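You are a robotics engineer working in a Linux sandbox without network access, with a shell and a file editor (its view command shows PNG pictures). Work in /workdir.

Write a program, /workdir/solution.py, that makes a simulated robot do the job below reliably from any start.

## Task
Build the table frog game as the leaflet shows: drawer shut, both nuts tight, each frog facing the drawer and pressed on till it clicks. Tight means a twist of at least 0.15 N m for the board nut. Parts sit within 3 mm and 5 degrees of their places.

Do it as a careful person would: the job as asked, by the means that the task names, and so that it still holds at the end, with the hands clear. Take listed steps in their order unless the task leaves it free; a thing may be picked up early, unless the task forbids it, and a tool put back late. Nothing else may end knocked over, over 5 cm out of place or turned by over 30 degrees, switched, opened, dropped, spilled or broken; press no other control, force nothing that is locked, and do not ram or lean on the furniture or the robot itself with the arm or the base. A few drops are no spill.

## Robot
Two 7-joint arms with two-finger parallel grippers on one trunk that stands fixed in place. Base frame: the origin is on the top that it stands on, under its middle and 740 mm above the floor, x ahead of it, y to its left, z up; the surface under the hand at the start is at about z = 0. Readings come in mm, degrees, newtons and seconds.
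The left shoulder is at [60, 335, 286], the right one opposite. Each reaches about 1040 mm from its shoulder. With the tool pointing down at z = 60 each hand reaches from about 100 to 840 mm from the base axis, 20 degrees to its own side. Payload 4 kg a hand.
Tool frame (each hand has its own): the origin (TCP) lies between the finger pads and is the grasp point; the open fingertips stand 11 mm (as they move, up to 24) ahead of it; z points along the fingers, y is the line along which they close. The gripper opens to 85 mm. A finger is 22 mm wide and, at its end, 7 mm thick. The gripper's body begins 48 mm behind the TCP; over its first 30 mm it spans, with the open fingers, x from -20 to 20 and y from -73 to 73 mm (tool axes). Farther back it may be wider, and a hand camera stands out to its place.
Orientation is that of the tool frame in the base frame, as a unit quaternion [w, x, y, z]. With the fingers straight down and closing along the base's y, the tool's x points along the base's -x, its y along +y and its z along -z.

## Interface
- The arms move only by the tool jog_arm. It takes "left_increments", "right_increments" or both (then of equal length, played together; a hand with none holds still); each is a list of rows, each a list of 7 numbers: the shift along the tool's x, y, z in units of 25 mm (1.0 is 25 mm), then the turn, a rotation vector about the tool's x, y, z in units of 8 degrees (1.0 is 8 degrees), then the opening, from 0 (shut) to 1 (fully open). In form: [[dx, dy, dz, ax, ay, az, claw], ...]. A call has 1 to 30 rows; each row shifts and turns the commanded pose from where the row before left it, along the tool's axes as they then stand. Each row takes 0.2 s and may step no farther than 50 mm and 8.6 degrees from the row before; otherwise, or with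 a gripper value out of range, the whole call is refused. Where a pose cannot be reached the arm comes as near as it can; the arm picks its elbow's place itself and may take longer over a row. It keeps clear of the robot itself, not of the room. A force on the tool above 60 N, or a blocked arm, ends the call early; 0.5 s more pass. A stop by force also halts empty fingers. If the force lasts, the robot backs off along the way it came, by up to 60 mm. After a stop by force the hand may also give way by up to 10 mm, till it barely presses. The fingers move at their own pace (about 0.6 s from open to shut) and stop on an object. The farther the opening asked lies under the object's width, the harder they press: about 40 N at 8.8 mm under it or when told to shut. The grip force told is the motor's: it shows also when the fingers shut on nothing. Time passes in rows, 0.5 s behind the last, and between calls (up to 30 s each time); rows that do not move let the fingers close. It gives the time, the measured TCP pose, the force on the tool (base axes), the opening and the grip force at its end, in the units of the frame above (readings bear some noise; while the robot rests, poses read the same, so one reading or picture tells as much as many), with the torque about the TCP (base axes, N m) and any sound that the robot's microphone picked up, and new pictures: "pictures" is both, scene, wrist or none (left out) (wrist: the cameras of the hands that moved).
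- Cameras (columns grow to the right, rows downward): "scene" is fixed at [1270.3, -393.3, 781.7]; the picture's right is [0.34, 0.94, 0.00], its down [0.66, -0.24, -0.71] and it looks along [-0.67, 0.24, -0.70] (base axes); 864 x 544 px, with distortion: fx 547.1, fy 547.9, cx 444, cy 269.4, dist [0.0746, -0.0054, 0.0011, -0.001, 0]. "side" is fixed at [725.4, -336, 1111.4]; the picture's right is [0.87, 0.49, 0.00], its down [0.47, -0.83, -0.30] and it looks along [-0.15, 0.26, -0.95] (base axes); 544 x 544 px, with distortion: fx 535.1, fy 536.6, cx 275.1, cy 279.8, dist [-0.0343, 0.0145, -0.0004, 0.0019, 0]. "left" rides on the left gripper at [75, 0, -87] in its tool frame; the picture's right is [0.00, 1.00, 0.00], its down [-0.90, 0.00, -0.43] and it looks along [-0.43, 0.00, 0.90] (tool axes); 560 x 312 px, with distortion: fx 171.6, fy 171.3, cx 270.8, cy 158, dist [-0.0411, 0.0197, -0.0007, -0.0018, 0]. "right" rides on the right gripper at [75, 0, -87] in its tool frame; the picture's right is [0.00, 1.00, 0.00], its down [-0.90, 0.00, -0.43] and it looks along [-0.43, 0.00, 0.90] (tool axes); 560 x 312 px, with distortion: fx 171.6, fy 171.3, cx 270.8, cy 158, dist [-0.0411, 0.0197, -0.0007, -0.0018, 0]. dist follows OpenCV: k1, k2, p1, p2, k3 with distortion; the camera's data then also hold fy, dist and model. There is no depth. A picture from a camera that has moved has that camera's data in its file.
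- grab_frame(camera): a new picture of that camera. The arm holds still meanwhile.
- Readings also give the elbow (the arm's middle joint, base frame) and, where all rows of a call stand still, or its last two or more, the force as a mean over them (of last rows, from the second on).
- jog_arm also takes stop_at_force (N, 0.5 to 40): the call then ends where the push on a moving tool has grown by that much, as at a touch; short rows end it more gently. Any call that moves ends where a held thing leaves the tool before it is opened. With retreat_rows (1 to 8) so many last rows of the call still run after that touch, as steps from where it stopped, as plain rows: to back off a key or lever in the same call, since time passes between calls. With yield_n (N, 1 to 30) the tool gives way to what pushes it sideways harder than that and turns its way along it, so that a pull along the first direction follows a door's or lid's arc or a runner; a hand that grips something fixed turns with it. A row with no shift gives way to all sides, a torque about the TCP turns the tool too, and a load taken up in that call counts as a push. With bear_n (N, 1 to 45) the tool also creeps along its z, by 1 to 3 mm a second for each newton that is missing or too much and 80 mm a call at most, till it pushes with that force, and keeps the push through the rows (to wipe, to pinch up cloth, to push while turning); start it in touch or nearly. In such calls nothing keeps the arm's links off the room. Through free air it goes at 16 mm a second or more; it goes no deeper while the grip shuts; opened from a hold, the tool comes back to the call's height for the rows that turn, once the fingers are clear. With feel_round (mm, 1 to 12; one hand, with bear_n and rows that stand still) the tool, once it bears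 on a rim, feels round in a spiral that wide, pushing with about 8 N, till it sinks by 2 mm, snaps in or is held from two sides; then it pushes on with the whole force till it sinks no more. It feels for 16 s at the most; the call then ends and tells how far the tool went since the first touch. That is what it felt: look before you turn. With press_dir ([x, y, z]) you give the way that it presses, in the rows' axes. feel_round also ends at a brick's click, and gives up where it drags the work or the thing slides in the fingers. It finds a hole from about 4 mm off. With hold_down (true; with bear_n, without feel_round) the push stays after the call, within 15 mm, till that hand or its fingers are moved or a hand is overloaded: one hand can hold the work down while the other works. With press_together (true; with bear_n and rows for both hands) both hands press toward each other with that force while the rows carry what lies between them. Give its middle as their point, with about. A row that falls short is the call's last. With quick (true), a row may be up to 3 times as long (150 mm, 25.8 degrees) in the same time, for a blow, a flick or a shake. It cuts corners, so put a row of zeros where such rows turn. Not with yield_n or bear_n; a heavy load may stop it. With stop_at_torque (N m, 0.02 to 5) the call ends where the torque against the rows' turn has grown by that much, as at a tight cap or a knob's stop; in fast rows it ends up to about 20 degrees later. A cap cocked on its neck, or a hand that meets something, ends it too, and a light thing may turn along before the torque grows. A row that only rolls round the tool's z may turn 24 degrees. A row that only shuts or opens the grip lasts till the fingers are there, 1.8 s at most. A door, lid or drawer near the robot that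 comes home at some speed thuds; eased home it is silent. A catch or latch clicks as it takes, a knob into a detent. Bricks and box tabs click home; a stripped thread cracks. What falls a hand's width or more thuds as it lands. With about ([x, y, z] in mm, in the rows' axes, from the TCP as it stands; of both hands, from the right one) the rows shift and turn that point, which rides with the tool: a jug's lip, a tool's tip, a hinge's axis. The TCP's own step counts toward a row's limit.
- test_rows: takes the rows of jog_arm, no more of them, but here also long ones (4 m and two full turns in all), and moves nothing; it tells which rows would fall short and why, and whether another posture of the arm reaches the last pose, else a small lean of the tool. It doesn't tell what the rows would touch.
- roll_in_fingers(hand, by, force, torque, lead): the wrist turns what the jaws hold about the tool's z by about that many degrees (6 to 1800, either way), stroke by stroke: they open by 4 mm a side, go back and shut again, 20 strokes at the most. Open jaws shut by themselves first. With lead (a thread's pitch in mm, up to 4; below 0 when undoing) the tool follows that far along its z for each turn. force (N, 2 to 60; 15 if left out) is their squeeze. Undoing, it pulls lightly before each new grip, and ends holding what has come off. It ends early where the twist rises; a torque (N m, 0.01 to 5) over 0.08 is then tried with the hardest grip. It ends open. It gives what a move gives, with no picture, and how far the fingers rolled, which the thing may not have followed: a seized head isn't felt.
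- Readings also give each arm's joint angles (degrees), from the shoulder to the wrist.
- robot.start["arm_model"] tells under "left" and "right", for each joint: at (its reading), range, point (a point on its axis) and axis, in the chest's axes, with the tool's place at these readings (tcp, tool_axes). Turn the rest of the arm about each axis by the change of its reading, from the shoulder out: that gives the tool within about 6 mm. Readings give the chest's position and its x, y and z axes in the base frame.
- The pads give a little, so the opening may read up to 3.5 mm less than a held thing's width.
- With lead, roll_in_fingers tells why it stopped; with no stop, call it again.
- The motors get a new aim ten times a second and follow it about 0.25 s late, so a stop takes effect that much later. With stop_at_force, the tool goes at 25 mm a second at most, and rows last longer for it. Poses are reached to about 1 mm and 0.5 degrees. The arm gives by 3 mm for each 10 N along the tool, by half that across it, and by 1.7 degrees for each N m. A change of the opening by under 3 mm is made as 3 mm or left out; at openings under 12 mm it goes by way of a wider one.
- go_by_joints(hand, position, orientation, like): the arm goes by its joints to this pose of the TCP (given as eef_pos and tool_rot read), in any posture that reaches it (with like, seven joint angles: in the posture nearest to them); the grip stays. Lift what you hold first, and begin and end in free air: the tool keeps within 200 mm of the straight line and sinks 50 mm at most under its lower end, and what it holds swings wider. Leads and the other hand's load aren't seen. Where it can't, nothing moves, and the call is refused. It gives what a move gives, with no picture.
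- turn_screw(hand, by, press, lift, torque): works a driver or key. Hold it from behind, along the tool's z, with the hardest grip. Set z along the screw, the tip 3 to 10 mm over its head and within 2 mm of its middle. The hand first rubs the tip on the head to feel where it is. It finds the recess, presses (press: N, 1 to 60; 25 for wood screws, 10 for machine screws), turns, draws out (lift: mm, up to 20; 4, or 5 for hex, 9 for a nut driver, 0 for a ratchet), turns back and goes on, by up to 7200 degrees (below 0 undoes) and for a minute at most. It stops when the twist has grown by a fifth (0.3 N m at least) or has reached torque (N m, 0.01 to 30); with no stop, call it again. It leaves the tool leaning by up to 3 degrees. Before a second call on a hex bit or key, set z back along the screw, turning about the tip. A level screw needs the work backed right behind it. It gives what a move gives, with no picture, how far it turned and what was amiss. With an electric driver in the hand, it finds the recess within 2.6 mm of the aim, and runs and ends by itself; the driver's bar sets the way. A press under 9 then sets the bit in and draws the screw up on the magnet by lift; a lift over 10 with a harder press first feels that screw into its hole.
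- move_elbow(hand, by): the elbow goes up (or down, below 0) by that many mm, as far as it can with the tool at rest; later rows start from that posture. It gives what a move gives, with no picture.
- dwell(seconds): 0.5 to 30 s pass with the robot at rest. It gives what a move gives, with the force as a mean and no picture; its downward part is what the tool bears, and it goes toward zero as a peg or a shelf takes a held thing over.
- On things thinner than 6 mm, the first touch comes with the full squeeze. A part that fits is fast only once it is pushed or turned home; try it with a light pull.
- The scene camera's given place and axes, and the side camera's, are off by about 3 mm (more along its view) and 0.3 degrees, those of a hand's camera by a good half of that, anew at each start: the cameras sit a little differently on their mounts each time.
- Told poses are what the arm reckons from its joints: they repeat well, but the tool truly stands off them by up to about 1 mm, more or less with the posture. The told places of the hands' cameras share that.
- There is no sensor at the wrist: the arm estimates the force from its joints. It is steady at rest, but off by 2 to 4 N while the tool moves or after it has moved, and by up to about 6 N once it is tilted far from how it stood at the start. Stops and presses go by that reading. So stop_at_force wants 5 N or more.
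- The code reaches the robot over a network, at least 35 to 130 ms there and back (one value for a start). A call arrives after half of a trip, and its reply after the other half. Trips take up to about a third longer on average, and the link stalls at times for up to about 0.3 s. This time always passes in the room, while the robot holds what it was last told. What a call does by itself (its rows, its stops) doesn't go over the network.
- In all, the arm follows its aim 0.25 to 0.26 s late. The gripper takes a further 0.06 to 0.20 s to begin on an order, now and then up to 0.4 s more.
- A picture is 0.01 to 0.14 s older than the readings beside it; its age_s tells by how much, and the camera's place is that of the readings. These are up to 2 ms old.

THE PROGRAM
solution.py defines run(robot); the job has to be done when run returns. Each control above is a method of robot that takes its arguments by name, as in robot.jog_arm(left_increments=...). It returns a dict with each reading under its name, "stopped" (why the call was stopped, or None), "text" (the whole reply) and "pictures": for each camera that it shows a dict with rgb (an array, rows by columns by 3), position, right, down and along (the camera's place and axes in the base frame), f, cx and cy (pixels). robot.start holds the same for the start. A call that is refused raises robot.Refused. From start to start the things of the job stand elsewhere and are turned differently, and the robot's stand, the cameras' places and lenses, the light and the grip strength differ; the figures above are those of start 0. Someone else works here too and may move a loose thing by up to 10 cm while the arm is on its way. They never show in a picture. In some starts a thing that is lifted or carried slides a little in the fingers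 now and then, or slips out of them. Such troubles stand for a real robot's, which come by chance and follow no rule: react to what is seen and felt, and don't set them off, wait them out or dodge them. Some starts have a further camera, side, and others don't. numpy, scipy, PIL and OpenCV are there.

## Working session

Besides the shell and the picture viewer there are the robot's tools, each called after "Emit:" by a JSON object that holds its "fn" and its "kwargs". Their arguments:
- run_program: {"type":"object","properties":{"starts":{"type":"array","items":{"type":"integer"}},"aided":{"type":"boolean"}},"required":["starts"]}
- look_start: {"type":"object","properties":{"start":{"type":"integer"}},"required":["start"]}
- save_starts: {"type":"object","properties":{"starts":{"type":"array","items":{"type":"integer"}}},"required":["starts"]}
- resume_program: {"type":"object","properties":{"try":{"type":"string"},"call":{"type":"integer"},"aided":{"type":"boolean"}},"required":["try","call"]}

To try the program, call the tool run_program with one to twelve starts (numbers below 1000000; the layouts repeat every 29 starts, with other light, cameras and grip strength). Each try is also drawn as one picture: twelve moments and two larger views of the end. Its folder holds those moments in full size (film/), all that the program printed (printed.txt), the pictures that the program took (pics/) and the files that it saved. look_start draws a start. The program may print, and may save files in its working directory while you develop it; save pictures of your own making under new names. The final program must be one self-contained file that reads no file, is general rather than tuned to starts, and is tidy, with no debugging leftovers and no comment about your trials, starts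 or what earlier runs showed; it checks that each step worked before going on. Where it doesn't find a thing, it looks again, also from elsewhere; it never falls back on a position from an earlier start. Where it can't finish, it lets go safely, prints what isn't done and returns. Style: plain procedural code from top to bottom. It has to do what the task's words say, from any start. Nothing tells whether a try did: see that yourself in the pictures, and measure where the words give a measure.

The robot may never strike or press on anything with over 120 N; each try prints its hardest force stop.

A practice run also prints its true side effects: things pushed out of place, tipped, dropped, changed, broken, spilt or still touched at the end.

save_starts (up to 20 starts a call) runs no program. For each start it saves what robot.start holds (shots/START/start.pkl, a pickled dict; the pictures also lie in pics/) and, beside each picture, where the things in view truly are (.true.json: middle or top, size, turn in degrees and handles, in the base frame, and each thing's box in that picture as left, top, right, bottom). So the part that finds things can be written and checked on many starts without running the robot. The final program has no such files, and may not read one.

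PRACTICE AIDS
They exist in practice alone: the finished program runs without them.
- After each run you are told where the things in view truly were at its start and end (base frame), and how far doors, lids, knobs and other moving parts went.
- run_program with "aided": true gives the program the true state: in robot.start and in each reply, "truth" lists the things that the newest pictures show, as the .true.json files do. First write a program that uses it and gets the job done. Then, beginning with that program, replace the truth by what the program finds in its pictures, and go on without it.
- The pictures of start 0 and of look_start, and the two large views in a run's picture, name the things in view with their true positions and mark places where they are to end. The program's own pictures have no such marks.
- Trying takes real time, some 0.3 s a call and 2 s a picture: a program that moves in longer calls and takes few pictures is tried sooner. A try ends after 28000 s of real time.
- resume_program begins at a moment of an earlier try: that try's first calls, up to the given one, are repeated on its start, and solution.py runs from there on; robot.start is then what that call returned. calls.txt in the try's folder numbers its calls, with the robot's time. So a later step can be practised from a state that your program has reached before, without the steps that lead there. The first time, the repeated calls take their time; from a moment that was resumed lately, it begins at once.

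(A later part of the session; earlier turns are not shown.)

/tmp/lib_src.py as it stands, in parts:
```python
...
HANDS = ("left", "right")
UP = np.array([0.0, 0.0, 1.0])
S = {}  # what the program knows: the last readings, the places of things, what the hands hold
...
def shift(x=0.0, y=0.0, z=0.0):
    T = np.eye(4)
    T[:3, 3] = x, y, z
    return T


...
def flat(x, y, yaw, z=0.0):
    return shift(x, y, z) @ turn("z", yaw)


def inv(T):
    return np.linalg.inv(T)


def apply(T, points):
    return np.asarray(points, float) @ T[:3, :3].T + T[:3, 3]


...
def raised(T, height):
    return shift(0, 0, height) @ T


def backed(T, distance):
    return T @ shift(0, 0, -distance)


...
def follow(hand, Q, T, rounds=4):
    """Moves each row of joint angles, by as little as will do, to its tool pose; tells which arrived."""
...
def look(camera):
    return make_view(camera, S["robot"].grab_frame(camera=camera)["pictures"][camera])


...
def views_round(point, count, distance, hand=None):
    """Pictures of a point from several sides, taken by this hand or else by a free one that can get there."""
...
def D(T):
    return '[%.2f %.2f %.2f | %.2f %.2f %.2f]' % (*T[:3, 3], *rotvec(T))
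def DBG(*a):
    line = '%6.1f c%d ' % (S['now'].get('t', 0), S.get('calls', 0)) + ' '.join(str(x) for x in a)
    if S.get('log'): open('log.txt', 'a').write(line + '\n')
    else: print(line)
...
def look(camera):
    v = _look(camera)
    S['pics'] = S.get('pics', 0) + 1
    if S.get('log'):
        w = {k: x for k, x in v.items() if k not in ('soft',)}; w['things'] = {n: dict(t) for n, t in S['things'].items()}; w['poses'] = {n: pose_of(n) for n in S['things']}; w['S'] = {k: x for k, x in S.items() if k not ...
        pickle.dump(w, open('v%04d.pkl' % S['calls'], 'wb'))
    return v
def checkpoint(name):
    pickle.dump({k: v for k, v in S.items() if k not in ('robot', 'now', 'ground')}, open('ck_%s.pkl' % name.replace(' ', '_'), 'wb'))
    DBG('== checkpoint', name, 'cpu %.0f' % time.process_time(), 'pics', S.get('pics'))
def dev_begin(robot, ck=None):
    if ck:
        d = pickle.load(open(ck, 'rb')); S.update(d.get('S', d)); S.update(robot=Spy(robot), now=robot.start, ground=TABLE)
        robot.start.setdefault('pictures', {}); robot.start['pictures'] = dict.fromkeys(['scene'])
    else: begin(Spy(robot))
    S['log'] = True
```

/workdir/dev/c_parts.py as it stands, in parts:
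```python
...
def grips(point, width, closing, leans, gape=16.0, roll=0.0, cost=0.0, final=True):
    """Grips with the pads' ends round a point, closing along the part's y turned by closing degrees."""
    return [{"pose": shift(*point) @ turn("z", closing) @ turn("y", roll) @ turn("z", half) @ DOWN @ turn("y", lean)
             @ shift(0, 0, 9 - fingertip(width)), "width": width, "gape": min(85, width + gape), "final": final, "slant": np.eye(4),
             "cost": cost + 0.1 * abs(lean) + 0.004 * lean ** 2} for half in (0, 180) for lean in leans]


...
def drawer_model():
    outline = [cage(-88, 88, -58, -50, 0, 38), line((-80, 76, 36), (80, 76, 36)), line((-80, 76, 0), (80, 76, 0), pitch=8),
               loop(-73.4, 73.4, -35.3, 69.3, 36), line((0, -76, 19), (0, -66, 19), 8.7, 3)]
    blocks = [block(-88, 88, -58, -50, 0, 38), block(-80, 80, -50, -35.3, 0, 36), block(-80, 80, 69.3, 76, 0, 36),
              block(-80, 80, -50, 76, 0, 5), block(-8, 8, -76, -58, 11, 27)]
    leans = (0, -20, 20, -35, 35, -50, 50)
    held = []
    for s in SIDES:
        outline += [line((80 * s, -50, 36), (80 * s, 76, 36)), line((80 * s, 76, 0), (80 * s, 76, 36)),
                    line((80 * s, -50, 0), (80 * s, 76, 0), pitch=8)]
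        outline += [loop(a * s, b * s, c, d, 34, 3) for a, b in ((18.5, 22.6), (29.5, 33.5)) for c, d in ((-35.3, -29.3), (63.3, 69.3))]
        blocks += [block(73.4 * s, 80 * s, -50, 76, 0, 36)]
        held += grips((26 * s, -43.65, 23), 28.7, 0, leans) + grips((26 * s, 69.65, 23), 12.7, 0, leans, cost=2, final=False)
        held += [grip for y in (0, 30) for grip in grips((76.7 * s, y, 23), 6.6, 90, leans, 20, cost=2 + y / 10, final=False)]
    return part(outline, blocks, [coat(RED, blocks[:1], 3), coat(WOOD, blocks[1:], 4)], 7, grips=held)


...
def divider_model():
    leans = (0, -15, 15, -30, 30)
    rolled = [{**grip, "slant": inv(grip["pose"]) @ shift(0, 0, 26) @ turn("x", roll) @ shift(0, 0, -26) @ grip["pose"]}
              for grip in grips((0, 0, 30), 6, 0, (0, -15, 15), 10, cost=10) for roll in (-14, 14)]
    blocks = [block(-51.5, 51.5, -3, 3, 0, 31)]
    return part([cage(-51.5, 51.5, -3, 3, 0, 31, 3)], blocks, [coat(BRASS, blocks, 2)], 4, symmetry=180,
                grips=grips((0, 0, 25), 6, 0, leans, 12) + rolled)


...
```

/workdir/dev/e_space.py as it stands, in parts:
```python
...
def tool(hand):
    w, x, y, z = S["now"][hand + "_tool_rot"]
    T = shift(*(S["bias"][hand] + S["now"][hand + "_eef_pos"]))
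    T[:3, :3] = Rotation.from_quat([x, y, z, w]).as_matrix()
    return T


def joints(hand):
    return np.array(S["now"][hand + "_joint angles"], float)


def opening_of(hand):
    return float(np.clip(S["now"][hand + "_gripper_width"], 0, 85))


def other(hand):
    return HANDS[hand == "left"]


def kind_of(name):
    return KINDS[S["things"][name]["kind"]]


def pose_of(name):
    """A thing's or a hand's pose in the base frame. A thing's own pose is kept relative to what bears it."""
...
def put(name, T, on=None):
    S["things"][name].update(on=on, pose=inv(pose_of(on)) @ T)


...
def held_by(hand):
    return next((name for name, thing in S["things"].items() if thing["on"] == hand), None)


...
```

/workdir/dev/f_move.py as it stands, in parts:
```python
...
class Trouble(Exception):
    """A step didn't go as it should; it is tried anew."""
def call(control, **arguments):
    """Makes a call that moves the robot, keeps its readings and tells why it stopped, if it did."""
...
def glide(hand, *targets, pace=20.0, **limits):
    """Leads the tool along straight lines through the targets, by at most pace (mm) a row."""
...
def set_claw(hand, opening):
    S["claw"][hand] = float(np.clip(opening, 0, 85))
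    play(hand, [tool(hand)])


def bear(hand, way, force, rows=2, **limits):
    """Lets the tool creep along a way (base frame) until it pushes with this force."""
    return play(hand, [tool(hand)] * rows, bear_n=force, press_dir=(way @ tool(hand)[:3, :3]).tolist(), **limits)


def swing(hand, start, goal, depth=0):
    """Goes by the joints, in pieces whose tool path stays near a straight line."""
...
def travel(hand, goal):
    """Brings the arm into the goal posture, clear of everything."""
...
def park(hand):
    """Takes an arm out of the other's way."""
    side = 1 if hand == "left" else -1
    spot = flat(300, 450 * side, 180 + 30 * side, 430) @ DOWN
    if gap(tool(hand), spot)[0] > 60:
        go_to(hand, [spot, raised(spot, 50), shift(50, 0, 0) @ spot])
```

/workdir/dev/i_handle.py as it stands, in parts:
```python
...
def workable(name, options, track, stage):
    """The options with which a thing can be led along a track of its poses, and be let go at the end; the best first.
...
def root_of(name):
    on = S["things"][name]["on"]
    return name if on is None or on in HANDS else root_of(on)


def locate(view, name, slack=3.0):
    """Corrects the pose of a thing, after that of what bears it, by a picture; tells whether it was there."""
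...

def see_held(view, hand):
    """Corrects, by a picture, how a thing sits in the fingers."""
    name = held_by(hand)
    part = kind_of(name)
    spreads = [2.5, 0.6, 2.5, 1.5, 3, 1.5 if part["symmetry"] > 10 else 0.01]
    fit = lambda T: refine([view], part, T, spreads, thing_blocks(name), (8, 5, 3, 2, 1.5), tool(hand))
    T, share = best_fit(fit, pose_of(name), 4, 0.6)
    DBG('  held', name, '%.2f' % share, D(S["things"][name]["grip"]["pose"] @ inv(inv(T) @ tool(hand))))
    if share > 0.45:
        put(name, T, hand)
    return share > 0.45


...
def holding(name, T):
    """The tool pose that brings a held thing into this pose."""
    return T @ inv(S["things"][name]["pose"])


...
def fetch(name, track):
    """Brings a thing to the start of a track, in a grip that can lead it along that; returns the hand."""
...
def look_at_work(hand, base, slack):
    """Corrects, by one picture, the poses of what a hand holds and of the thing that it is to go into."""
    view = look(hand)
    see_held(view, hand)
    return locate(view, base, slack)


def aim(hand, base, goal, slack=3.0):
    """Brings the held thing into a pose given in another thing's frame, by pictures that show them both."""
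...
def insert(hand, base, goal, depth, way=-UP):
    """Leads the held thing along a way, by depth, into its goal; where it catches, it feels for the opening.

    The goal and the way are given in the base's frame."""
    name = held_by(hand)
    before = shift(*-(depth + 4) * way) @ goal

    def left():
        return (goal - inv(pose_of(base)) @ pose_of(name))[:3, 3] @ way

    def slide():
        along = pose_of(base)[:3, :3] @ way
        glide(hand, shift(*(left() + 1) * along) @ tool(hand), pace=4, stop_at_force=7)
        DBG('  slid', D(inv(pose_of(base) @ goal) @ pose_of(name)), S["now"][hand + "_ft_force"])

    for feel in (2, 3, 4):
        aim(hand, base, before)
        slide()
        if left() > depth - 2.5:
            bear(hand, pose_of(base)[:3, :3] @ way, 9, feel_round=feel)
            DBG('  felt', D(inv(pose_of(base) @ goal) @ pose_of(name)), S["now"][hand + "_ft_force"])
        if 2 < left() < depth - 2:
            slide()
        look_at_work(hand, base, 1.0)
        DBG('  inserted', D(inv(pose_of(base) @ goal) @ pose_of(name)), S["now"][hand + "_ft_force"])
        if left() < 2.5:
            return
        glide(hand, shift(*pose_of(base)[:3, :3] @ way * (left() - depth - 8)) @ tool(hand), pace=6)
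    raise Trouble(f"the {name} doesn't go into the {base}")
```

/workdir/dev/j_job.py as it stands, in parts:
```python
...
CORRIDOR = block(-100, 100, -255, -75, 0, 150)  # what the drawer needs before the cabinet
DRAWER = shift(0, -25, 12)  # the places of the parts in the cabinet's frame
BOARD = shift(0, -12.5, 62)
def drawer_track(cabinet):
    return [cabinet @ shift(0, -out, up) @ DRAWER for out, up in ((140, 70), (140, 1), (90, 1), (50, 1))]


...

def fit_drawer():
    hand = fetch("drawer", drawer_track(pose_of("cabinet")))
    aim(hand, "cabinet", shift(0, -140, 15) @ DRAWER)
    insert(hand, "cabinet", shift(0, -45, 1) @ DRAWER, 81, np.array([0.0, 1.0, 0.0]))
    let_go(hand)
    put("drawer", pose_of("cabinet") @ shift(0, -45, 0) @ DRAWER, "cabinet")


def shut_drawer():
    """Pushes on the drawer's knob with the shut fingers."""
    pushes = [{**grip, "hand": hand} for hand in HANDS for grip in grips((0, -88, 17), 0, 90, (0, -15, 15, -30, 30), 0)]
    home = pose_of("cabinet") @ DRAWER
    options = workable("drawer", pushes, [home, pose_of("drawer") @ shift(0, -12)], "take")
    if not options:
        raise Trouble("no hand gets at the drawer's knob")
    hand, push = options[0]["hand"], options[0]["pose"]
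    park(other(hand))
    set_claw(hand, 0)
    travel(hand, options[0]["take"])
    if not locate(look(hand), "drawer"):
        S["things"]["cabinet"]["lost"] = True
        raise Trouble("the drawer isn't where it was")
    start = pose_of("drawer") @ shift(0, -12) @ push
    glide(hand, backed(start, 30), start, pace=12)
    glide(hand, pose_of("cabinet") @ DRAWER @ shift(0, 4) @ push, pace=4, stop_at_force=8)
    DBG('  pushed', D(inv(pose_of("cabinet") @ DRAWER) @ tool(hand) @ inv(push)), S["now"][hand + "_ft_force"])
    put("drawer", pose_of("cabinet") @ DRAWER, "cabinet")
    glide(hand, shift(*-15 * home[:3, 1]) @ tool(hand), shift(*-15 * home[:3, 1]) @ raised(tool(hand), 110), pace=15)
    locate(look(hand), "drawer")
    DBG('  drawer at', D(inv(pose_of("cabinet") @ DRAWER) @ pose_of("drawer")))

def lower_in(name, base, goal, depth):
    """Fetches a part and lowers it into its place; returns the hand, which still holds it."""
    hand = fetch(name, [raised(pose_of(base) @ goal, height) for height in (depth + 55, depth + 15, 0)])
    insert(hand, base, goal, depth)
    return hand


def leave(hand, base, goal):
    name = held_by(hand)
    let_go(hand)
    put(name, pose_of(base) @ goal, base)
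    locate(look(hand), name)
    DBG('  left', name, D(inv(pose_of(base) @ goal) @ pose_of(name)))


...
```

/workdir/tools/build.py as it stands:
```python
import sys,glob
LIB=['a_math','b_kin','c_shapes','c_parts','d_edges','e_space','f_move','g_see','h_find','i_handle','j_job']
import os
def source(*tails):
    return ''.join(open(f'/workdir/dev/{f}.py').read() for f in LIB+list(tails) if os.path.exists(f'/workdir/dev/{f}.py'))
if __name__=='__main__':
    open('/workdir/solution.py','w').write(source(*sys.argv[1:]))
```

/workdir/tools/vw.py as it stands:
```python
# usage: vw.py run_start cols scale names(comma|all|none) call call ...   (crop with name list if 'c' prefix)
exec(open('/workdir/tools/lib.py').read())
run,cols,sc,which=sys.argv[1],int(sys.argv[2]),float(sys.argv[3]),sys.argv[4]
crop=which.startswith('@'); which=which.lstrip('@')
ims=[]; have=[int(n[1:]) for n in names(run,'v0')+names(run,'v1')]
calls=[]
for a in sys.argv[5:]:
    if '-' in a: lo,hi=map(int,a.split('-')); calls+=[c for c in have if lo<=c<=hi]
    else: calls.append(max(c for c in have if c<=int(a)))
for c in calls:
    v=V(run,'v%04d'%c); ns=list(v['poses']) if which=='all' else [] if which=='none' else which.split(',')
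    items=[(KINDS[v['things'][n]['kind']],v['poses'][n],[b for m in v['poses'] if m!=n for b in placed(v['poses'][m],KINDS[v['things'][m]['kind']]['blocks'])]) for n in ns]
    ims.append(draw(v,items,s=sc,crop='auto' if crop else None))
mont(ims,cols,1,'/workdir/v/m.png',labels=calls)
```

```bash
cd /workdir && grep -A60 "fetch drawer" runs/014_start20/log.txt | tail -42 | cut -c1-200; python3 tools/vw.py 14_20 2 1.5 cabinet,drawer 108-117
```

```text
 212.5 c65 fetch drawer 22 0 []
 212.5 c65 stopover drawer [510.0 -220.0 0.0 | yaw 13.7 tilt 0.0]
 212.5 c65 pick drawer ('drawer', 'right', 95) 49 [898.5 -70.4 -1.1 | yaw -103.3 tilt 0.0] [872.3 -143.1 34.5 | yaw -13.3 tilt 35.0]
 222.5 c69   locate drawer 0.89 [2.00 -3.30 -1.07 | 0.00 -0.21 0.25]
 228.1 c73   grasp [0.51 0.12 -0.13 | 0.16 -0.17 0.09] opening 6.8 of 6.6 [0.3, -0.5, -0.4]
 231.2 c76   held drawer 0.93 [-0.19 -0.49 -0.77 | 0.30 -0.38 -0.01]
 242.2 c79   held drawer 0.92 [-0.34 -0.35 -1.02 | -0.03 -0.41 0.00]
 243.9 c81     <jog_arm> {'stop_at_force': 7} stopped in row 6 (right hand): touch; the commanded pose now lies on the row's line, as far along as the tool got
 246.1 c81   set down drawer [0.24 0.23 -0.52 | -0.16 0.09 -0.09] [3.0, 0.5, 0.9]
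 248.9 c84   locate drawer 0.93 [-0.09 -0.05 -0.56 | -0.05 -0.04 -0.02]
 248.9 c84 fetch drawer 22 16 ['22', '25', '42']
 248.9 c84 pick drawer ('drawer', 'right', 7) 22 [510.1 -219.8 -0.6 | yaw 13.6 tilt 0.1] [495.1 -268.3 37.3 | yaw 13.6 tilt 0.1]
 258.4 c88   locate drawer 0.94 [0.20 1.64 -0.34 | -0.01 0.06 -0.07]
 264.3 c92   grasp [0.24 0.03 -0.14 | 0.16 0.15 0.08] opening 28.8 of 28.7 [3.0, 2.1, 2.5]
 267.4 c95   held drawer 0.93 [-0.33 0.30 0.31 | -0.17 0.52 0.17]
 268.7 c97   held drawer 0.95 [-0.30 0.25 0.19 | -0.25 0.39 0.21]
 268.7 c97   locate cabinet 0.97 [-2.25 -0.46 0.75 | 0.01 0.00 0.03]
 268.7 c97   aim [1.03 -0.43 53.63 | -0.36 0.41 0.26]
 271.8 c99   held drawer 0.92 [-0.27 0.15 0.39 | -0.37 0.56 0.15]
 271.8 c99   locate cabinet 0.86 [-0.10 0.09 0.01 | 0.00 0.01 -0.16]
 271.8 c99   aim [0.62 0.17 0.43 | -0.19 0.08 -0.10]
 272.7 c101   held drawer 0.92 [-0.37 0.09 0.28 | -0.46 0.61 0.17]
 272.7 c101   locate cabinet 0.89 [-0.16 0.18 -0.25 | 0.02 0.01 0.07]
 272.7 c101   aim [0.32 -9.58 14.49 | 0.36 -0.07 0.32]
 274.2 c103   held drawer 0.84 [-0.38 0.06 0.38 | -0.47 0.73 0.17]
 274.2 c103   locate cabinet 0.91 [-0.16 -0.05 0.07 | -0.00 0.02 -0.02]
 274.2 c103   aim [-0.78 0.04 -0.37 | -0.18 0.32 -0.11]
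 280.4 c105   slid [0.98 0.79 0.64 | -0.22 -0.02 -0.00] [0.4, -0.1, -2.8]
 280.4 c106   held drawer 0.91 [-0.38 0.15 0.52 | -0.32 0.70 0.26]
 280.4 c106   locate cabinet 0.94 [0.29 0.25 -0.07 | 0.03 -0.01 0.17]
 280.4 c106   inserted [0.46 0.46 1.15 | -0.11 -0.04 -0.09] [0.4, -0.1, -2.8]
 283.2 c108 == checkpoint drawer cpu 29 pics 37
 289.5 c111   locate cabinet 0.42 [3.87 0.06 0.05 | -0.03 -0.02 0.06]
 289.5 c111 TROUBLE shut the drawer isn't where it was
 291.6 c114   locate cabinet 0.40 [3.83 -0.03 0.10 | -0.03 -0.02 -0.02]
 291.6 c114 TROUBLE shut the drawer isn't where it was
 293.6 c117   locate cabinet 0.35 [0.49 -5.50 -0.11 | -0.01 -0.02 0.12]
 293.6 c117 TROUBLE shut the drawer isn't where it was
```

View /workdir/v/m.png

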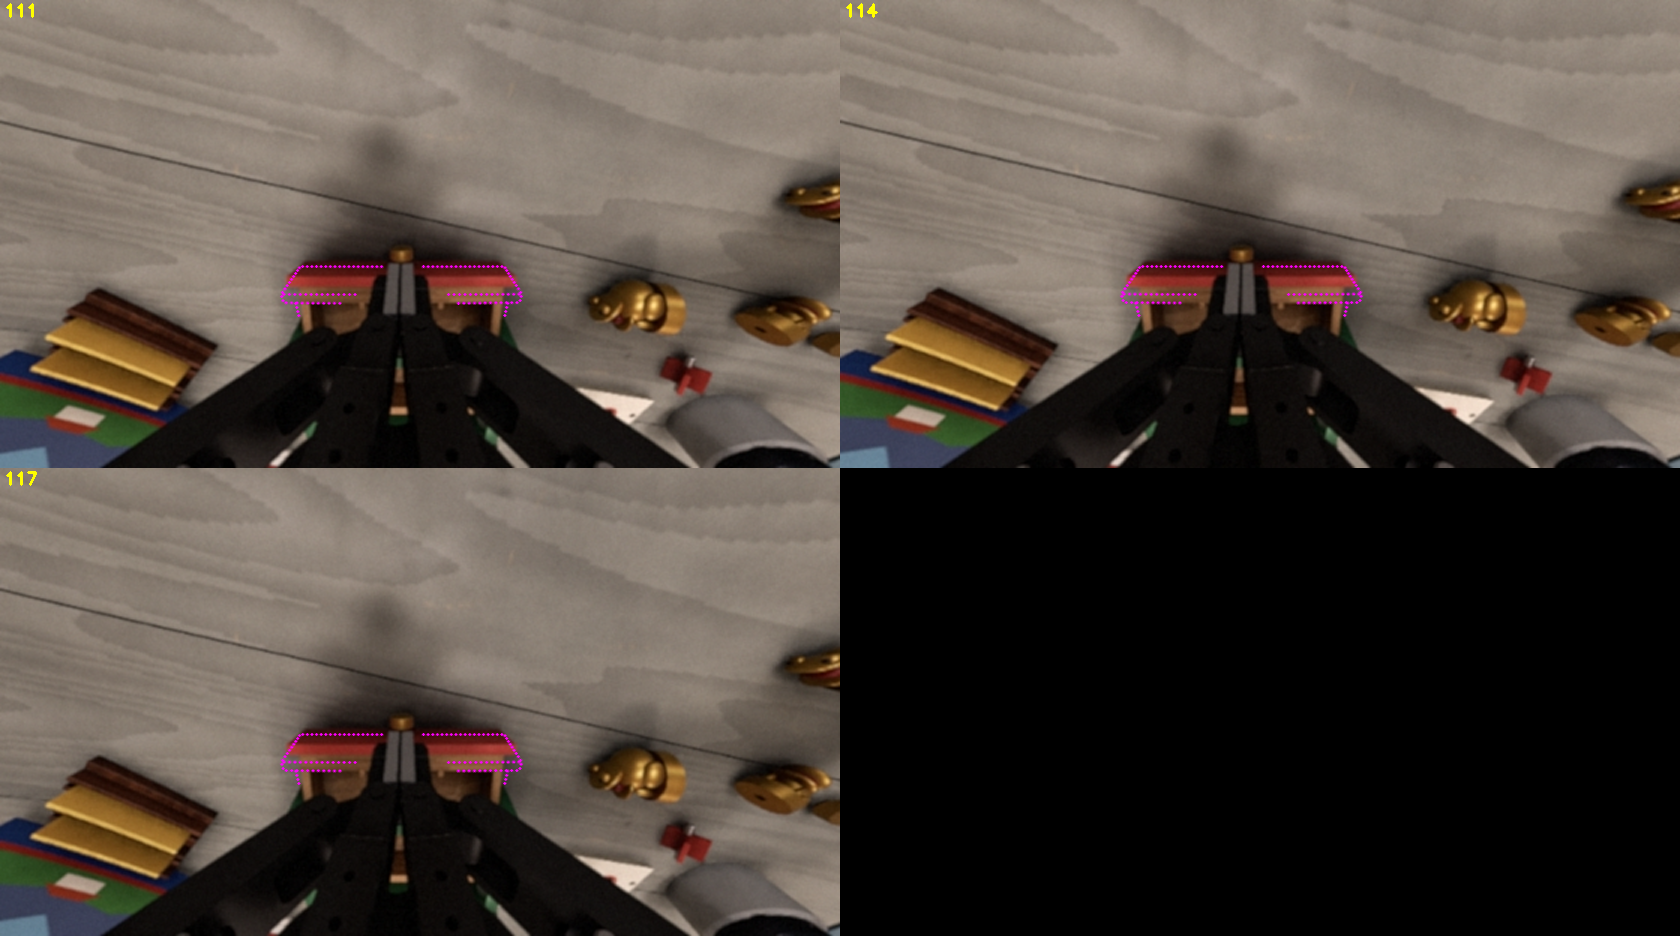

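```bash
cd /workdir && python3 - <<'EOF'
def sub(path, old, new, count=1):
    s=open(path).read(); assert s.count(old)>=1, (path, old); open(path,'w').write(s.replace(old,new,count))
sub('dev/c_parts.py','grips((26 * s, -43.65, 23), 28.7, 0, leans)','grips((26 * s, -43.65, 26), 28.7, 0, leans, 8)')
sub('dev/j_job.py','((140, 70), (140, 1), (90, 1), (50, 1))','((140, 70), (140, 1), (90, 1), (35, 1))')
s=open('dev/j_job.py').read()
a=s.index('def fit_drawer():'); b=s.index('def lower_in(')
s=s[:a]+'''def fit_drawer():
    hand = fetch("drawer", drawer_track(pose_of("cabinet")))
    aim(hand, "cabinet", shift(0, -140, 15) @ DRAWER)
    insert(hand, "cabinet", shift(0, -36, 1) @ DRAWER, 90, np.array([0.0, 1.0, 0.0]))
    leave(hand, "cabinet", shift(0, -35, 0) @ DRAWER)


def shut_drawer():
    """Pushes on the drawer's knob with the shut fingers."""
    pushes = [{**grip, "hand": hand} for hand in HANDS for grip in grips((0, -87, 17), 0, 90, (0,), 0) + grips((0, -88, 17), 0, 90, (-15, 15, -30, 30), 0)]
    home, start = pose_of("cabinet") @ DRAWER, pose_of("drawer") @ shift(0, -12)
    options = workable("drawer", pushes, [home, start], "take")
    if not options:
        raise Trouble("no hand gets at the drawer's knob")
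    hand, push = options[0]["hand"], options[0]["pose"]
    park(other(hand))
    set_claw(hand, 0)
    travel(hand, options[0]["take"])
    glide(hand, start @ push, pace=10, stop_at_force=12)
    glide(hand, home @ shift(0, 4) @ push, pace=4, stop_at_force=8)
    DBG('  pushed', D(inv(pose_of("cabinet") @ DRAWER) @ tool(hand) @ inv(push)), S["now"][hand + "_ft_force"])
    put("drawer", home @ shift(0, min(0, (inv(home) @ tool(hand) @ inv(push))[1, 3])), "cabinet")
    back = shift(*-15 * home[:3, 1]) @ tool(hand)
    glide(hand, back, backed(back, 70), pace=15)
    inspect("drawer")
    DBG('  drawer at', D(inv(pose_of("cabinet") @ DRAWER) @ pose_of("drawer")))


'''+s[b:]
open('dev/j_job.py','w').write(s)
sub('dev/i_handle.py','''def see_held(view, hand):''','''def inspect(name):
    """Corrects the pose of a thing by pictures taken for the purpose."""
    for hand in HANDS:
        if not held_by(hand) and S["claw"][hand] < 85:
            set_claw(hand, 85)
    views = views_round(apply(pose_of(name), kind_of(name)["middle"]), 1, 220)
    if not views or not locate(views[0], name):
        S["things"][root_of(name)]["lost"] = True
        raise Trouble(f"the {name} isn't where it was")


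def see_held(view, hand):''')
EOF
cat > dev/t6.py <<'EOF'


def attempt(label, step, *a):
    for _ in range(2):
        try:
            step(*a); checkpoint(label); return
        except Trouble as t:
            print('TROUBLE', label, t); DBG('TROUBLE', label, t)
    raise Trouble(label)


def run(robot):
    dev_begin(robot, '/workdir/runs/014_start20/v0103.pkl')
    S['things']['drawer']['grip']['gape'] = 36.7
    try:
        insert('right', "cabinet", shift(0, -36, 1) @ DRAWER, 90, np.array([0.0, 1.0, 0.0]))
        leave('right', "cabinet", shift(0, -35, 0) @ DRAWER)
        attempt('shut', shut_drawer)
        attempt('divider 1', fit_part, 'divider 1', 'drawer', flat(-26, 17, 90, 5), 29)
        attempt('divider 2', fit_part, 'divider 2', 'drawer', flat(26, 17, 90, 5), 29)
        attempt('board', fit_part, 'board', 'cabinet', BOARD, 14)
    except Trouble as t: print('GAVE UP', t)
EOF
python3 tools/build.py x_dbg t6 && python3 -c "import solution"
```

```text
(no output)
```

Emit:
{"fn": "resume_program", "kwargs": {"try": "runs/014_start20", "call": 103}}

```text
start 20: the program ran to its end; ended at 595 s after 121 calls; force stops 0; side effects: none; picture: runs/015_start20/film.png
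truly, at the start (base frame, mm): frog game cabinet middle [417.0, -17.0, 40.0], turned 14.0 degrees; lane drawer middle [898.0, -73.0, 19.0], turned -103.0 degrees; lane divider middle [680.0, 4.0, 26.0], turned -27.0 degrees; lane divider middle [703.0, 48.0, 26.0], turned -27.0 degrees; painted backboard middle [726.0, 93.0, 74.0], turned -27.0 degrees; hole board middle [195.0, 42.0, 19.0], turned 0.0 degrees; mill wheel middle [109.0, -76.0, 13.0], turned -66.0 degrees; board nut middle [6.0, -153.0, 7.0], turned -72.0 degrees; board nut middle [169.0, 216.0, 7.0], turned 118.0 degrees; big brass frog middle [237.0, -151.0, 19.0], turned -39.0 degrees; small brass frog middle [148.0, -273.0, 14.0], turned -60.0 degrees; small brass frog middle [85.0, -171.0, 14.0], turned 173.0 degrees; leaflet middle [435.0, 324.0, 133.0], turned -9.0 degrees; board holder middle [703.0, 48.0, 11.0], turned -27.0 degrees
truly, at the end (base frame, mm): frog game cabinet middle [416.0, -15.0, 40.0], turned 14.0 degrees; lane drawer middle [422.0, -40.0, 30.0], turned 14.0 degrees; lane divider middle [673.0, 26.0, 25.0], turned -47.0 degrees; lane divider middle [703.0, 49.0, 26.0], turned -28.0 degrees; painted backboard middle [726.0, 93.0, 74.0], turned -28.0 degrees; hole board middle [195.0, 42.0, 19.0], turned 0.0 degrees; mill wheel middle [109.0, -76.0, 13.0], turned -66.0 degrees; board nut middle [6.0, -153.0, 7.0], turned -72.0 degrees; board nut middle [169.0, 216.0, 7.0], turned 118.0 degrees; big brass frog middle [237.0, -151.0, 19.0], turned -39.0 degrees; small brass frog middle [148.0, -273.0, 14.0], turned -60.0 degrees; small brass frog middle [85.0, -171.0, 14.0], turned 173.0 degrees; kitchen scale tare button middle [-255.0, 714.0, 59.0], slid to -0.0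 (shut 0.0, open 2.0); kitchen scale middle [-310.0, 800.0, 49.0], turned 0.0 degrees; popcorn bowl middle [-80.0, 850.0, 85.0], turned 180.0 degrees
truly, parts that move: kitchen scale tare button slides from 0 (shut) to 2 (open) mm: -0 at the start, -0 to -0 on the way, -0 at the end
TROUBLE divider 1 the divider 1 slipped out of the fingers
TROUBLE divider 1 the divider 1 isn't to be seen
GAVE UP divider 1
```

```bash
cd /workdir && head -48 runs/015_start20/log.txt | cut -c1-260
```

```text
 274.3 c104   held drawer 0.85 [-0.37 0.08 0.39 | -0.45 0.71 0.18]
 274.3 c104   locate cabinet 0.87 [0.30 -0.62 0.31 | -0.01 0.00 0.05]
 274.3 c104   aim [-1.05 0.45 -0.52 | -0.16 0.33 -0.18]
 275.3 c106     <jog_arm> {'stop_at_force': 7} stopped in row 5 (right hand): touch; the commanded pose now lies on the row's line, as far along as the tool got
 276.9 c106   slid [0.64 -87.18 0.75 | -0.07 0.09 -0.54] [2.2, -0.2, -3.5]
 282.1 c107   slid [0.69 0.93 0.78 | -0.20 -0.02 0.16] [1.3, -0.3, -2.2]
 282.1 c108   held drawer 0.91 [-0.35 0.07 0.41 | -0.43 0.75 0.12]
 282.1 c108   locate cabinet 0.76 [0.42 1.46 -0.00 | -0.05 -0.03 0.72]
 282.1 c108   inserted [-0.49 -0.53 0.76 | -0.14 0.06 -0.62] [1.3, -0.3, -2.2]
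 284.9 c111   locate cabinet 0.58 [-0.31 -0.86 -0.00 | 0.01 -0.08 -0.98]
 284.9 c111   locate drawer 0.85 [0.22 -0.64 -1.11 | -0.80 0.10 -0.08]
 284.9 c111   left drawer [0.22 -0.64 -1.11 | -0.80 0.10 -0.08]
 295.2 c115     <jog_arm> {'stop_at_force': 8} stopped in row 13 (right hand): touch; the commanded pose now lies on the row's line, as far along as the tool got
 298.7 c115   pushed [0.56 -0.06 -0.21 | -0.32 -0.01 -0.19] [1.2, 0.4, 0.2]
 303.7 c119   locate cabinet 0.75 [-0.20 0.38 -1.04 | -0.06 0.17 0.89]
 303.7 c119   locate drawer 0.89 [-0.18 -0.60 -1.37 | -1.01 0.30 0.01]
 303.7 c119   drawer at [-0.18 -0.66 -1.37 | -1.01 0.30 0.01]
 303.7 c119 == checkpoint shut cpu 2 pics 40
 303.7 c119 fetch divider 1 44 22 ['43', '46', '51']
 303.7 c119 pick divider 1 ('divider 1', 'right', 11) 43 [679.2 6.7 9.6 | yaw -27.4 tilt 0.2] [679.2 6.6 55.1 | yaw 152.6 tilt 0.2]
 319.0 c122   locate holder 0.79 [-1.07 -4.28 -0.82 | -0.23 0.02 0.14]
 319.0 c122   locate divider 1 0.90 [0.24 0.17 0.03 | 0.06 0.16 0.03]
 324.9 c126   grasp [0.29 3.42 -0.84 | 9.40 -0.17 -0.05] opening 6.1 of 6 [0.9, -0.2, -1.5]
 328.0 c129   held divider 1 0.90 [0.05 -0.23 -0.11 | 0.09 0.23 0.29]
 328.0 c130     <go_by_joints> {'hand': 'right'} stopped (right hand): the held thing left the tool; the commanded pose is now the measured one
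 330.3 c130 TROUBLE divider 1 the divider 1 slipped out of the fingers
 345.8 c134   far divider 1 0.59 0.49 0.35 [678.4 37.1 0.0 | yaw 142.3 tilt 0.0]
 368.1 c141   near divider 1 0.61 0.56 0.33 [679.5 38.5 -0.0 | yaw 152.0 tilt 0.0]
 368.1 c141   far divider 1 0.51 0.07 0.47 [745.3 40.4 -0.0 | yaw 50.4 tilt 0.0]
 368.1 c141   near divider 1 0.59 0.53 0.33 [679.2 38.6 0.0 | yaw 151.9 tilt 0.0]
 396.9 c156   far divider 1 0.67 0.26 0.54 [681.3 35.9 0.1 | yaw 132.8 tilt 0.0]
 413.4 c162   near divider 1 0.50 0.51 0.24 [676.3 35.9 0.0 | yaw 147.5 tilt 0.0]
 452.8 c178   far divider 1 0.61 0.23 0.50 [683.9 36.2 -0.0 | yaw 128.8 tilt 0.0]
 469.4 c184   near divider 1 0.51 0.53 0.25 [678.1 37.0 0.0 | yaw 146.3 tilt 0.0]
 502.9 c199   far divider 1 0.39 0.19 0.30 [673.3 29.9 -0.0 | yaw 151.7 tilt 0.0]
 516.6 c204   near divider 1 0.68 0.31 0.52 [684.0 37.9 -0.0 | yaw 132.9 tilt 0.0]
 583.4 c219   far divider 1 0.29 0.06 0.25 [-215.9 490.6 -0.0 | yaw 136.3 tilt 0.0]
 595.2 c224   near divider 1 0.00 0.00 0.00 [-215.9 490.6 -0.0 | yaw 136.3 tilt 0.0]
 595.2 c224   far divider 1 0.21 0.06 0.18 [943.5 516.7 -0.0 | yaw 113.8 tilt 0.0]
 595.2 c224   near divider 1 0.00 0.00 0.00 [943.5 516.7 -0.0 | yaw 113.8 tilt 0.0]
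 595.2 c224 TROUBLE divider 1 the divider 1 isn't to be seen
```

```bash
cd /workdir && sed -n 22,30p runs/015_start20/calls.txt; python3 tools/vw.py 15_20 2 1.5 none 122 129 134 141
```

```text
22 57.8 s go_by_joints
23 57.9 s grab_frame
24 68.9 s go_by_joints
25 69.0 s grab_frame
26 75.9 s go_by_joints
27 76.0 s grab_frame
28 79.7 s go_by_joints
29 83.5 s go_by_joints
30 83.6 s grab_frame
```

View /workdir/v/m.png

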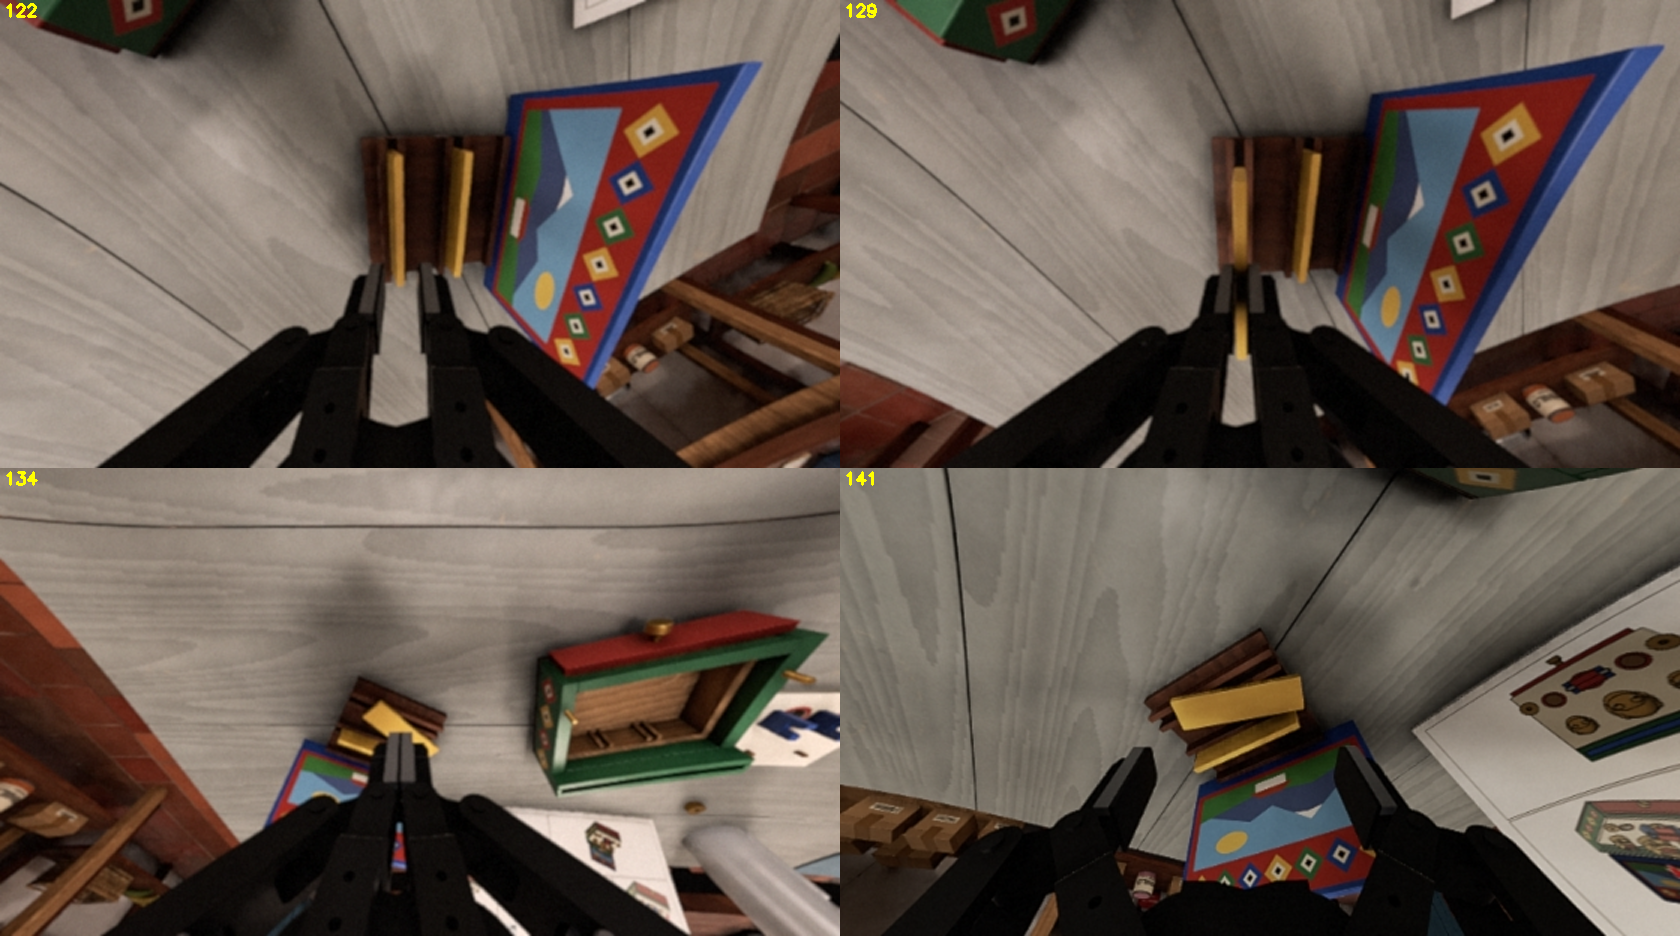

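```bash
cd /workdir && python3 - <<'EOF'
def sub(path, old, new, count=1):
    s=open(path).read(); assert s.count(old)>=1, (path, old); open(path,'w').write(s.replace(old,new,count))
sub('dev/c_parts.py','(0, -15, 15), 10, cost=10) for roll','(0, -15, 15), 10, cost=30) for roll')
sub('dev/j_job.py','DRAWER = shift(0, -25, 12)','DRAWER = shift(0, -25, 11)')
sub('dev/j_job.py','((140, 70), (140, 1), (90, 1), (35, 1))','((140, 70), (140, 2), (90, 2), (35, 2))')
sub('dev/j_job.py','shift(0, -36, 1) @ DRAWER, 90','shift(0, -36, 2) @ DRAWER, 90')
sub('dev/i_handle.py','if left() > depth - 2.5:','if left() > depth - 4:')
EOF
cat > dev/x_exp.py <<'EOF'


def attempt(label, step, *a):
    for _ in range(1):
        try:
            step(*a); checkpoint(label); return
        except Trouble as t:
            print('TROUBLE', label, t); DBG('TROUBLE', label, t)
    raise Trouble(label)


def where(name, base, goal, hand):
    return D(inv(pose_of(base) @ goal) @ pose_of(name)), S["now"][hand + "_ft_force"], S["now"][hand + "_torque"], opening_of(hand)


def fit_nut(name, side):
    goal = shift(88 * side, -42, 70)
    hand = fetch(name, [raised(pose_of("cabinet") @ goal, h) for h in (60, 20, 0)])
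    aim(hand, "cabinet", raised(goal, 10))
    glide(hand, holding(name, pose_of("cabinet") @ goal), pace=3, stop_at_force=6)
    DBG('  nut down', *where(name, "cabinet", goal, hand))
    look(hand)
    put(name, pose_of("cabinet") @ goal, "cabinet")
    for _ in range(3):
        call("roll_in_fingers", hand=hand, by=900, force=20, torque=0.25, lead=1)
        DBG('  rolled', D(inv(pose_of("cabinet") @ goal) @ tool(hand)), joints(hand), opening_of(hand), {k: v for k, v in S["now"].items() if not k.startswith(("left", "right", "chest", "text"))})
        look(hand)
        if S["now"]["stopped"]: break
    S["claw"][hand] = 45
    glide(hand, backed(tool(hand), 70), pace=15)
    look(hand)


def fit_frog(name, x):
    goal = shift(x, 32.5, 8)
    hand = fetch(name, [raised(pose_of("board") @ goal, h) for h in (60, 20, 0)])
    aim(hand, "board", raised(goal, 11))
    glide(hand, holding(name, pose_of("board") @ goal), pace=3, stop_at_force=6)
    DBG('  frog down', *where(name, "board", goal, hand))
    if (inv(pose_of("board") @ goal) @ pose_of(name))[2, 3] > 5:
        bear(hand, -UP, 10, feel_round=2)
        DBG('  frog felt', *where(name, "board", goal, hand))
    for force in (15, 25, 35, 45):
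        bear(hand, -UP, force, 10)
        DBG('  frog pressed', force, *where(name, "board", goal, hand), {k: v for k, v in S["now"].items() if not k.startswith(("left", "right", "chest", "text"))})
        if 'click' in S["now"]["text"]: break
    look_at_work(hand, "board", 1.0)
    leave(hand, "board", goal)


STEPS = [('survey', survey), ('cabinet', place_cabinet), ('drawer', fit_drawer), ('shut', shut_drawer),
         ('divider 1', fit_part, 'divider 1', 'drawer', flat(-26, 17, 90, 5), 29),
         ('divider 2', fit_part, 'divider 2', 'drawer', flat(26, 17, 90, 5), 29),
         ('board', fit_part, 'board', 'cabinet', BOARD, 14),
         ('nut 1', fit_nut, 'nut 1', -1), ('nut 2', fit_nut, 'nut 2', 1),
         ('small frog 1', fit_frog, 'small frog 1', -60), ('small frog 2', fit_frog, 'small frog 2', 60), ('big frog', fit_frog, 'big frog', 0),
         ('wheel', fit_part, 'wheel', 'board', shift(0, -27.5, 16.3), 11),
         ('backboard', fit_part, 'backboard', 'cabinet', shift(0, 63, 62), 18)]


def steps_from(label):
    try:
        for step in STEPS[[s[0] for s in STEPS].index(label):]:
            attempt(*step)
    except Trouble as t: print('GAVE UP', t)
EOF
cat > dev/t7.py <<'EOF'


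def run(robot):
    dev_begin(robot, '/workdir/runs/015_start20/ck_shut.pkl')
    steps_from('divider 1')
EOF
python3 tools/build.py x_dbg x_exp t7 && python3 -c "import solution"
```

```text
(no output)
```

Emit:
{"fn": "resume_program", "kwargs": {"try": "runs/015_start20", "call": 119}}

```text
start 20: the program ran to its end; ended at 380 s after 38 calls; force stops 0; side effects: none; picture: runs/016_start20/film.png
truly, at the start (base frame, mm): frog game cabinet middle [417.0, -17.0, 40.0], turned 14.0 degrees; lane drawer middle [898.0, -73.0, 19.0], turned -103.0 degrees; lane divider middle [680.0, 4.0, 26.0], turned -27.0 degrees; lane divider middle [703.0, 48.0, 26.0], turned -27.0 degrees; painted backboard middle [726.0, 93.0, 74.0], turned -27.0 degrees; hole board middle [195.0, 42.0, 19.0], turned 0.0 degrees; mill wheel middle [109.0, -76.0, 13.0], turned -66.0 degrees; board nut middle [6.0, -153.0, 7.0], turned -72.0 degrees; board nut middle [169.0, 216.0, 7.0], turned 118.0 degrees; big brass frog middle [237.0, -151.0, 19.0], turned -39.0 degrees; small brass frog middle [148.0, -273.0, 14.0], turned -60.0 degrees; small brass frog middle [85.0, -171.0, 14.0], turned 173.0 degrees; leaflet middle [435.0, 324.0, 133.0], turned -9.0 degrees; board holder middle [703.0, 48.0, 11.0], turned -27.0 degrees
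truly, at the end (base frame, mm): frog game cabinet middle [416.0, -15.0, 40.0], turned 14.0 degrees; lane drawer middle [422.0, -40.0, 30.0], turned 14.0 degrees; lane divider middle [393.0, -30.0, 32.0], turned 104.0 degrees; lane divider middle [469.0, -11.0, 19.0], turned 103.0 degrees; painted backboard middle [732.0, 104.0, 74.0], turned -27.0 degrees; hole board middle [195.0, 42.0, 19.0], turned 0.0 degrees; mill wheel middle [109.0, -76.0, 13.0], turned -66.0 degrees; board nut middle [6.0, -153.0, 7.0], turned -72.0 degrees; board nut middle [169.0, 216.0, 7.0], turned 118.0 degrees; big brass frog middle [237.0, -151.0, 19.0], turned -39.0 degrees; small brass frog middle [148.0, -273.0, 14.0], turned -60.0 degrees; small brass frog middle [85.0, -171.0, 14.0], turned 173.0 degrees; board holder middle [704.0, 51.0, 11.0], turned -27.0 degrees; leaflet middle [435.0, 324.0, 133.0], turned -9.0 degrees
TROUBLE divider 2 the divider 2 slipped out of the fingers
GAVE UP divider 2
```

```bash
cd /workdir && cat runs/016_start20/log.txt | cut -c1-300
```

```text
 303.8 c119 fetch divider 1 44 22 ['51', '51', '54']
 303.8 c119 pick divider 1 ('divider 1', 'left', 5) 51 [679.2 6.7 9.6 | yaw -27.4 tilt 0.2] [679.2 6.6 50.1 | yaw -27.4 tilt 0.2]
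 317.5 c124   locate holder 0.84 [0.48 -2.06 -0.52 | -0.19 -0.10 0.01]
 317.5 c124   locate divider 1 0.99 [-0.01 0.03 -0.09 | -0.00 -0.01 -0.06]
 323.1 c128   grasp [0.10 -0.56 -0.84 | 0.12 -0.21 -0.27] opening 6.1 of 6 [0.2, 1.4, 0.8]
 326.1 c131   held divider 1 0.98 [-0.32 -0.02 -0.88 | -0.13 0.14 -0.22]
 335.4 c134   held divider 1 0.83 [-0.76 0.12 -1.32 | 0.17 0.28 -0.02]
 335.4 c134   locate cabinet 0.91 [2.03 1.47 0.42 | 0.16 -0.09 -0.24]
 335.4 c134   locate drawer 0.88 [-0.33 -0.66 -0.18 | 0.79 0.04 -0.18]
 335.4 c134   aim [-1.61 3.25 49.52 | 0.33 1.38 0.20]
 338.2 c136   held divider 1 1.00 [0.08 0.00 -1.77 | -0.09 0.33 -0.04]
 338.2 c136   locate cabinet 0.88 [0.64 -0.27 0.16 | 0.02 -0.06 -0.03]
 338.2 c136   locate drawer 0.96 [-0.06 0.05 0.12 | 0.04 -0.05 0.01]
 338.2 c136   aim [0.62 0.13 -1.19 | -0.10 -0.19 0.20]
 339.2 c138     <jog_arm> {'stop_at_force': 7} stopped in row 9 (left hand): touch; the commanded pose now lies on the row's line, as far along as the tool got
 342.2 c138   slid [0.80 -0.73 2.01 | -0.13 0.22 0.20] [0.3, 0.0, 0.5]
 342.2 c139     <jog_arm> {'stop_at_force': 7} stopped in row 1 (left hand): touch; the commanded pose now lies on the row's line, as far along as the tool got
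 343.5 c139   slid [0.56 -0.87 2.01 | -0.13 0.22 0.20] [0.3, 1.0, 0.9]
 343.5 c140   held divider 1 1.00 [0.09 -0.01 -1.81 | -0.06 0.27 -0.01]
 343.5 c140   locate cabinet 0.77 [-0.06 0.06 -0.10 | -0.05 0.09 0.05]
 343.5 c140   locate drawer 0.92 [0.18 0.17 0.13 | 0.24 -0.09 -0.00]
 343.5 c140   inserted [0.44 -0.32 1.56 | -0.10 0.35 0.19] [0.3, 1.0, 0.9]
 346.5 c143   locate cabinet 0.95 [-0.12 0.26 -0.20 | -0.02 0.06 -0.05]
 346.5 c143   locate drawer 0.92 [-0.14 0.09 -0.03 | 0.07 0.32 -0.00]
 346.5 c143   locate divider 1 1.00 [-0.00 -0.03 -0.06 | 0.05 0.00 -0.04]
 346.5 c143   left divider 1 [-0.00 -0.03 -0.06 | 0.05 0.00 -0.04]
 346.5 c143 == checkpoint divider 1 cpu 2 pics 46
 346.5 c143 fetch divider 2 44 8 ['74', '77', '80']
 346.5 c143 pick divider 2 ('divider 2', 'right', 17) 74 [701.7 49.1 9.2 | yaw -27.4 tilt 0.1] [701.7 49.1 54.7 | yaw -27.4 tilt 0.1]
 362.2 c148   locate holder 0.84 [-1.04 -1.89 -0.21 | -0.03 0.02 0.27]
 362.2 c148   locate divider 2 0.88 [-0.04 0.25 0.05 | -0.01 -0.08 0.00]
 368.8 c152   grasp [-0.28 -3.03 0.26 | -8.87 0.34 0.17] opening 6.1 of 6 [1.2, -0.8, 0.0]
 371.8 c155   held divider 2 0.88 [0.14 -0.04 -0.13 | -0.09 -0.17 0.42]
 376.1 c157     <go_by_joints> {'hand': 'right'} stopped (right hand): the held thing left the tool; the commanded pose is now the measured one
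 379.5 c157 TROUBLE divider 2 the divider 2 slipped out of the fingers
```

```bash
cd /workdir && cat > dev/t7.py <<'EOF'


def run(robot):
    dev_begin(robot, '/workdir/runs/016_start20/v0155.pkl')
    hand = 'right'
    try:
        for i in range(3):
            call('dwell', seconds=5)
            see_held(look(hand), hand); DBG(opening_of(hand), S['now']['right_grip_force'])
        T = tool(hand)
        for i in range(3):
            for dz in (60, 20):
                glide(hand, raised(T, dz), pace=10)
                see_held(look(hand), hand); DBG('jog', opening_of(hand), S['now']['right_grip_force'])
        for i in range(3):
            for dz in (80, 20):
                Q, _ = follow(hand, joints(hand), raised(T, dz), 6)
                swing(hand, joints(hand), Q[0])
                see_held(look(hand), hand); DBG('joints', opening_of(hand), S['now']['right_grip_force'])
    except Trouble as t: print(t)
EOF
python3 tools/build.py x_dbg x_exp t7 && python3 -c "import solution"
```

```text
(no output)
```

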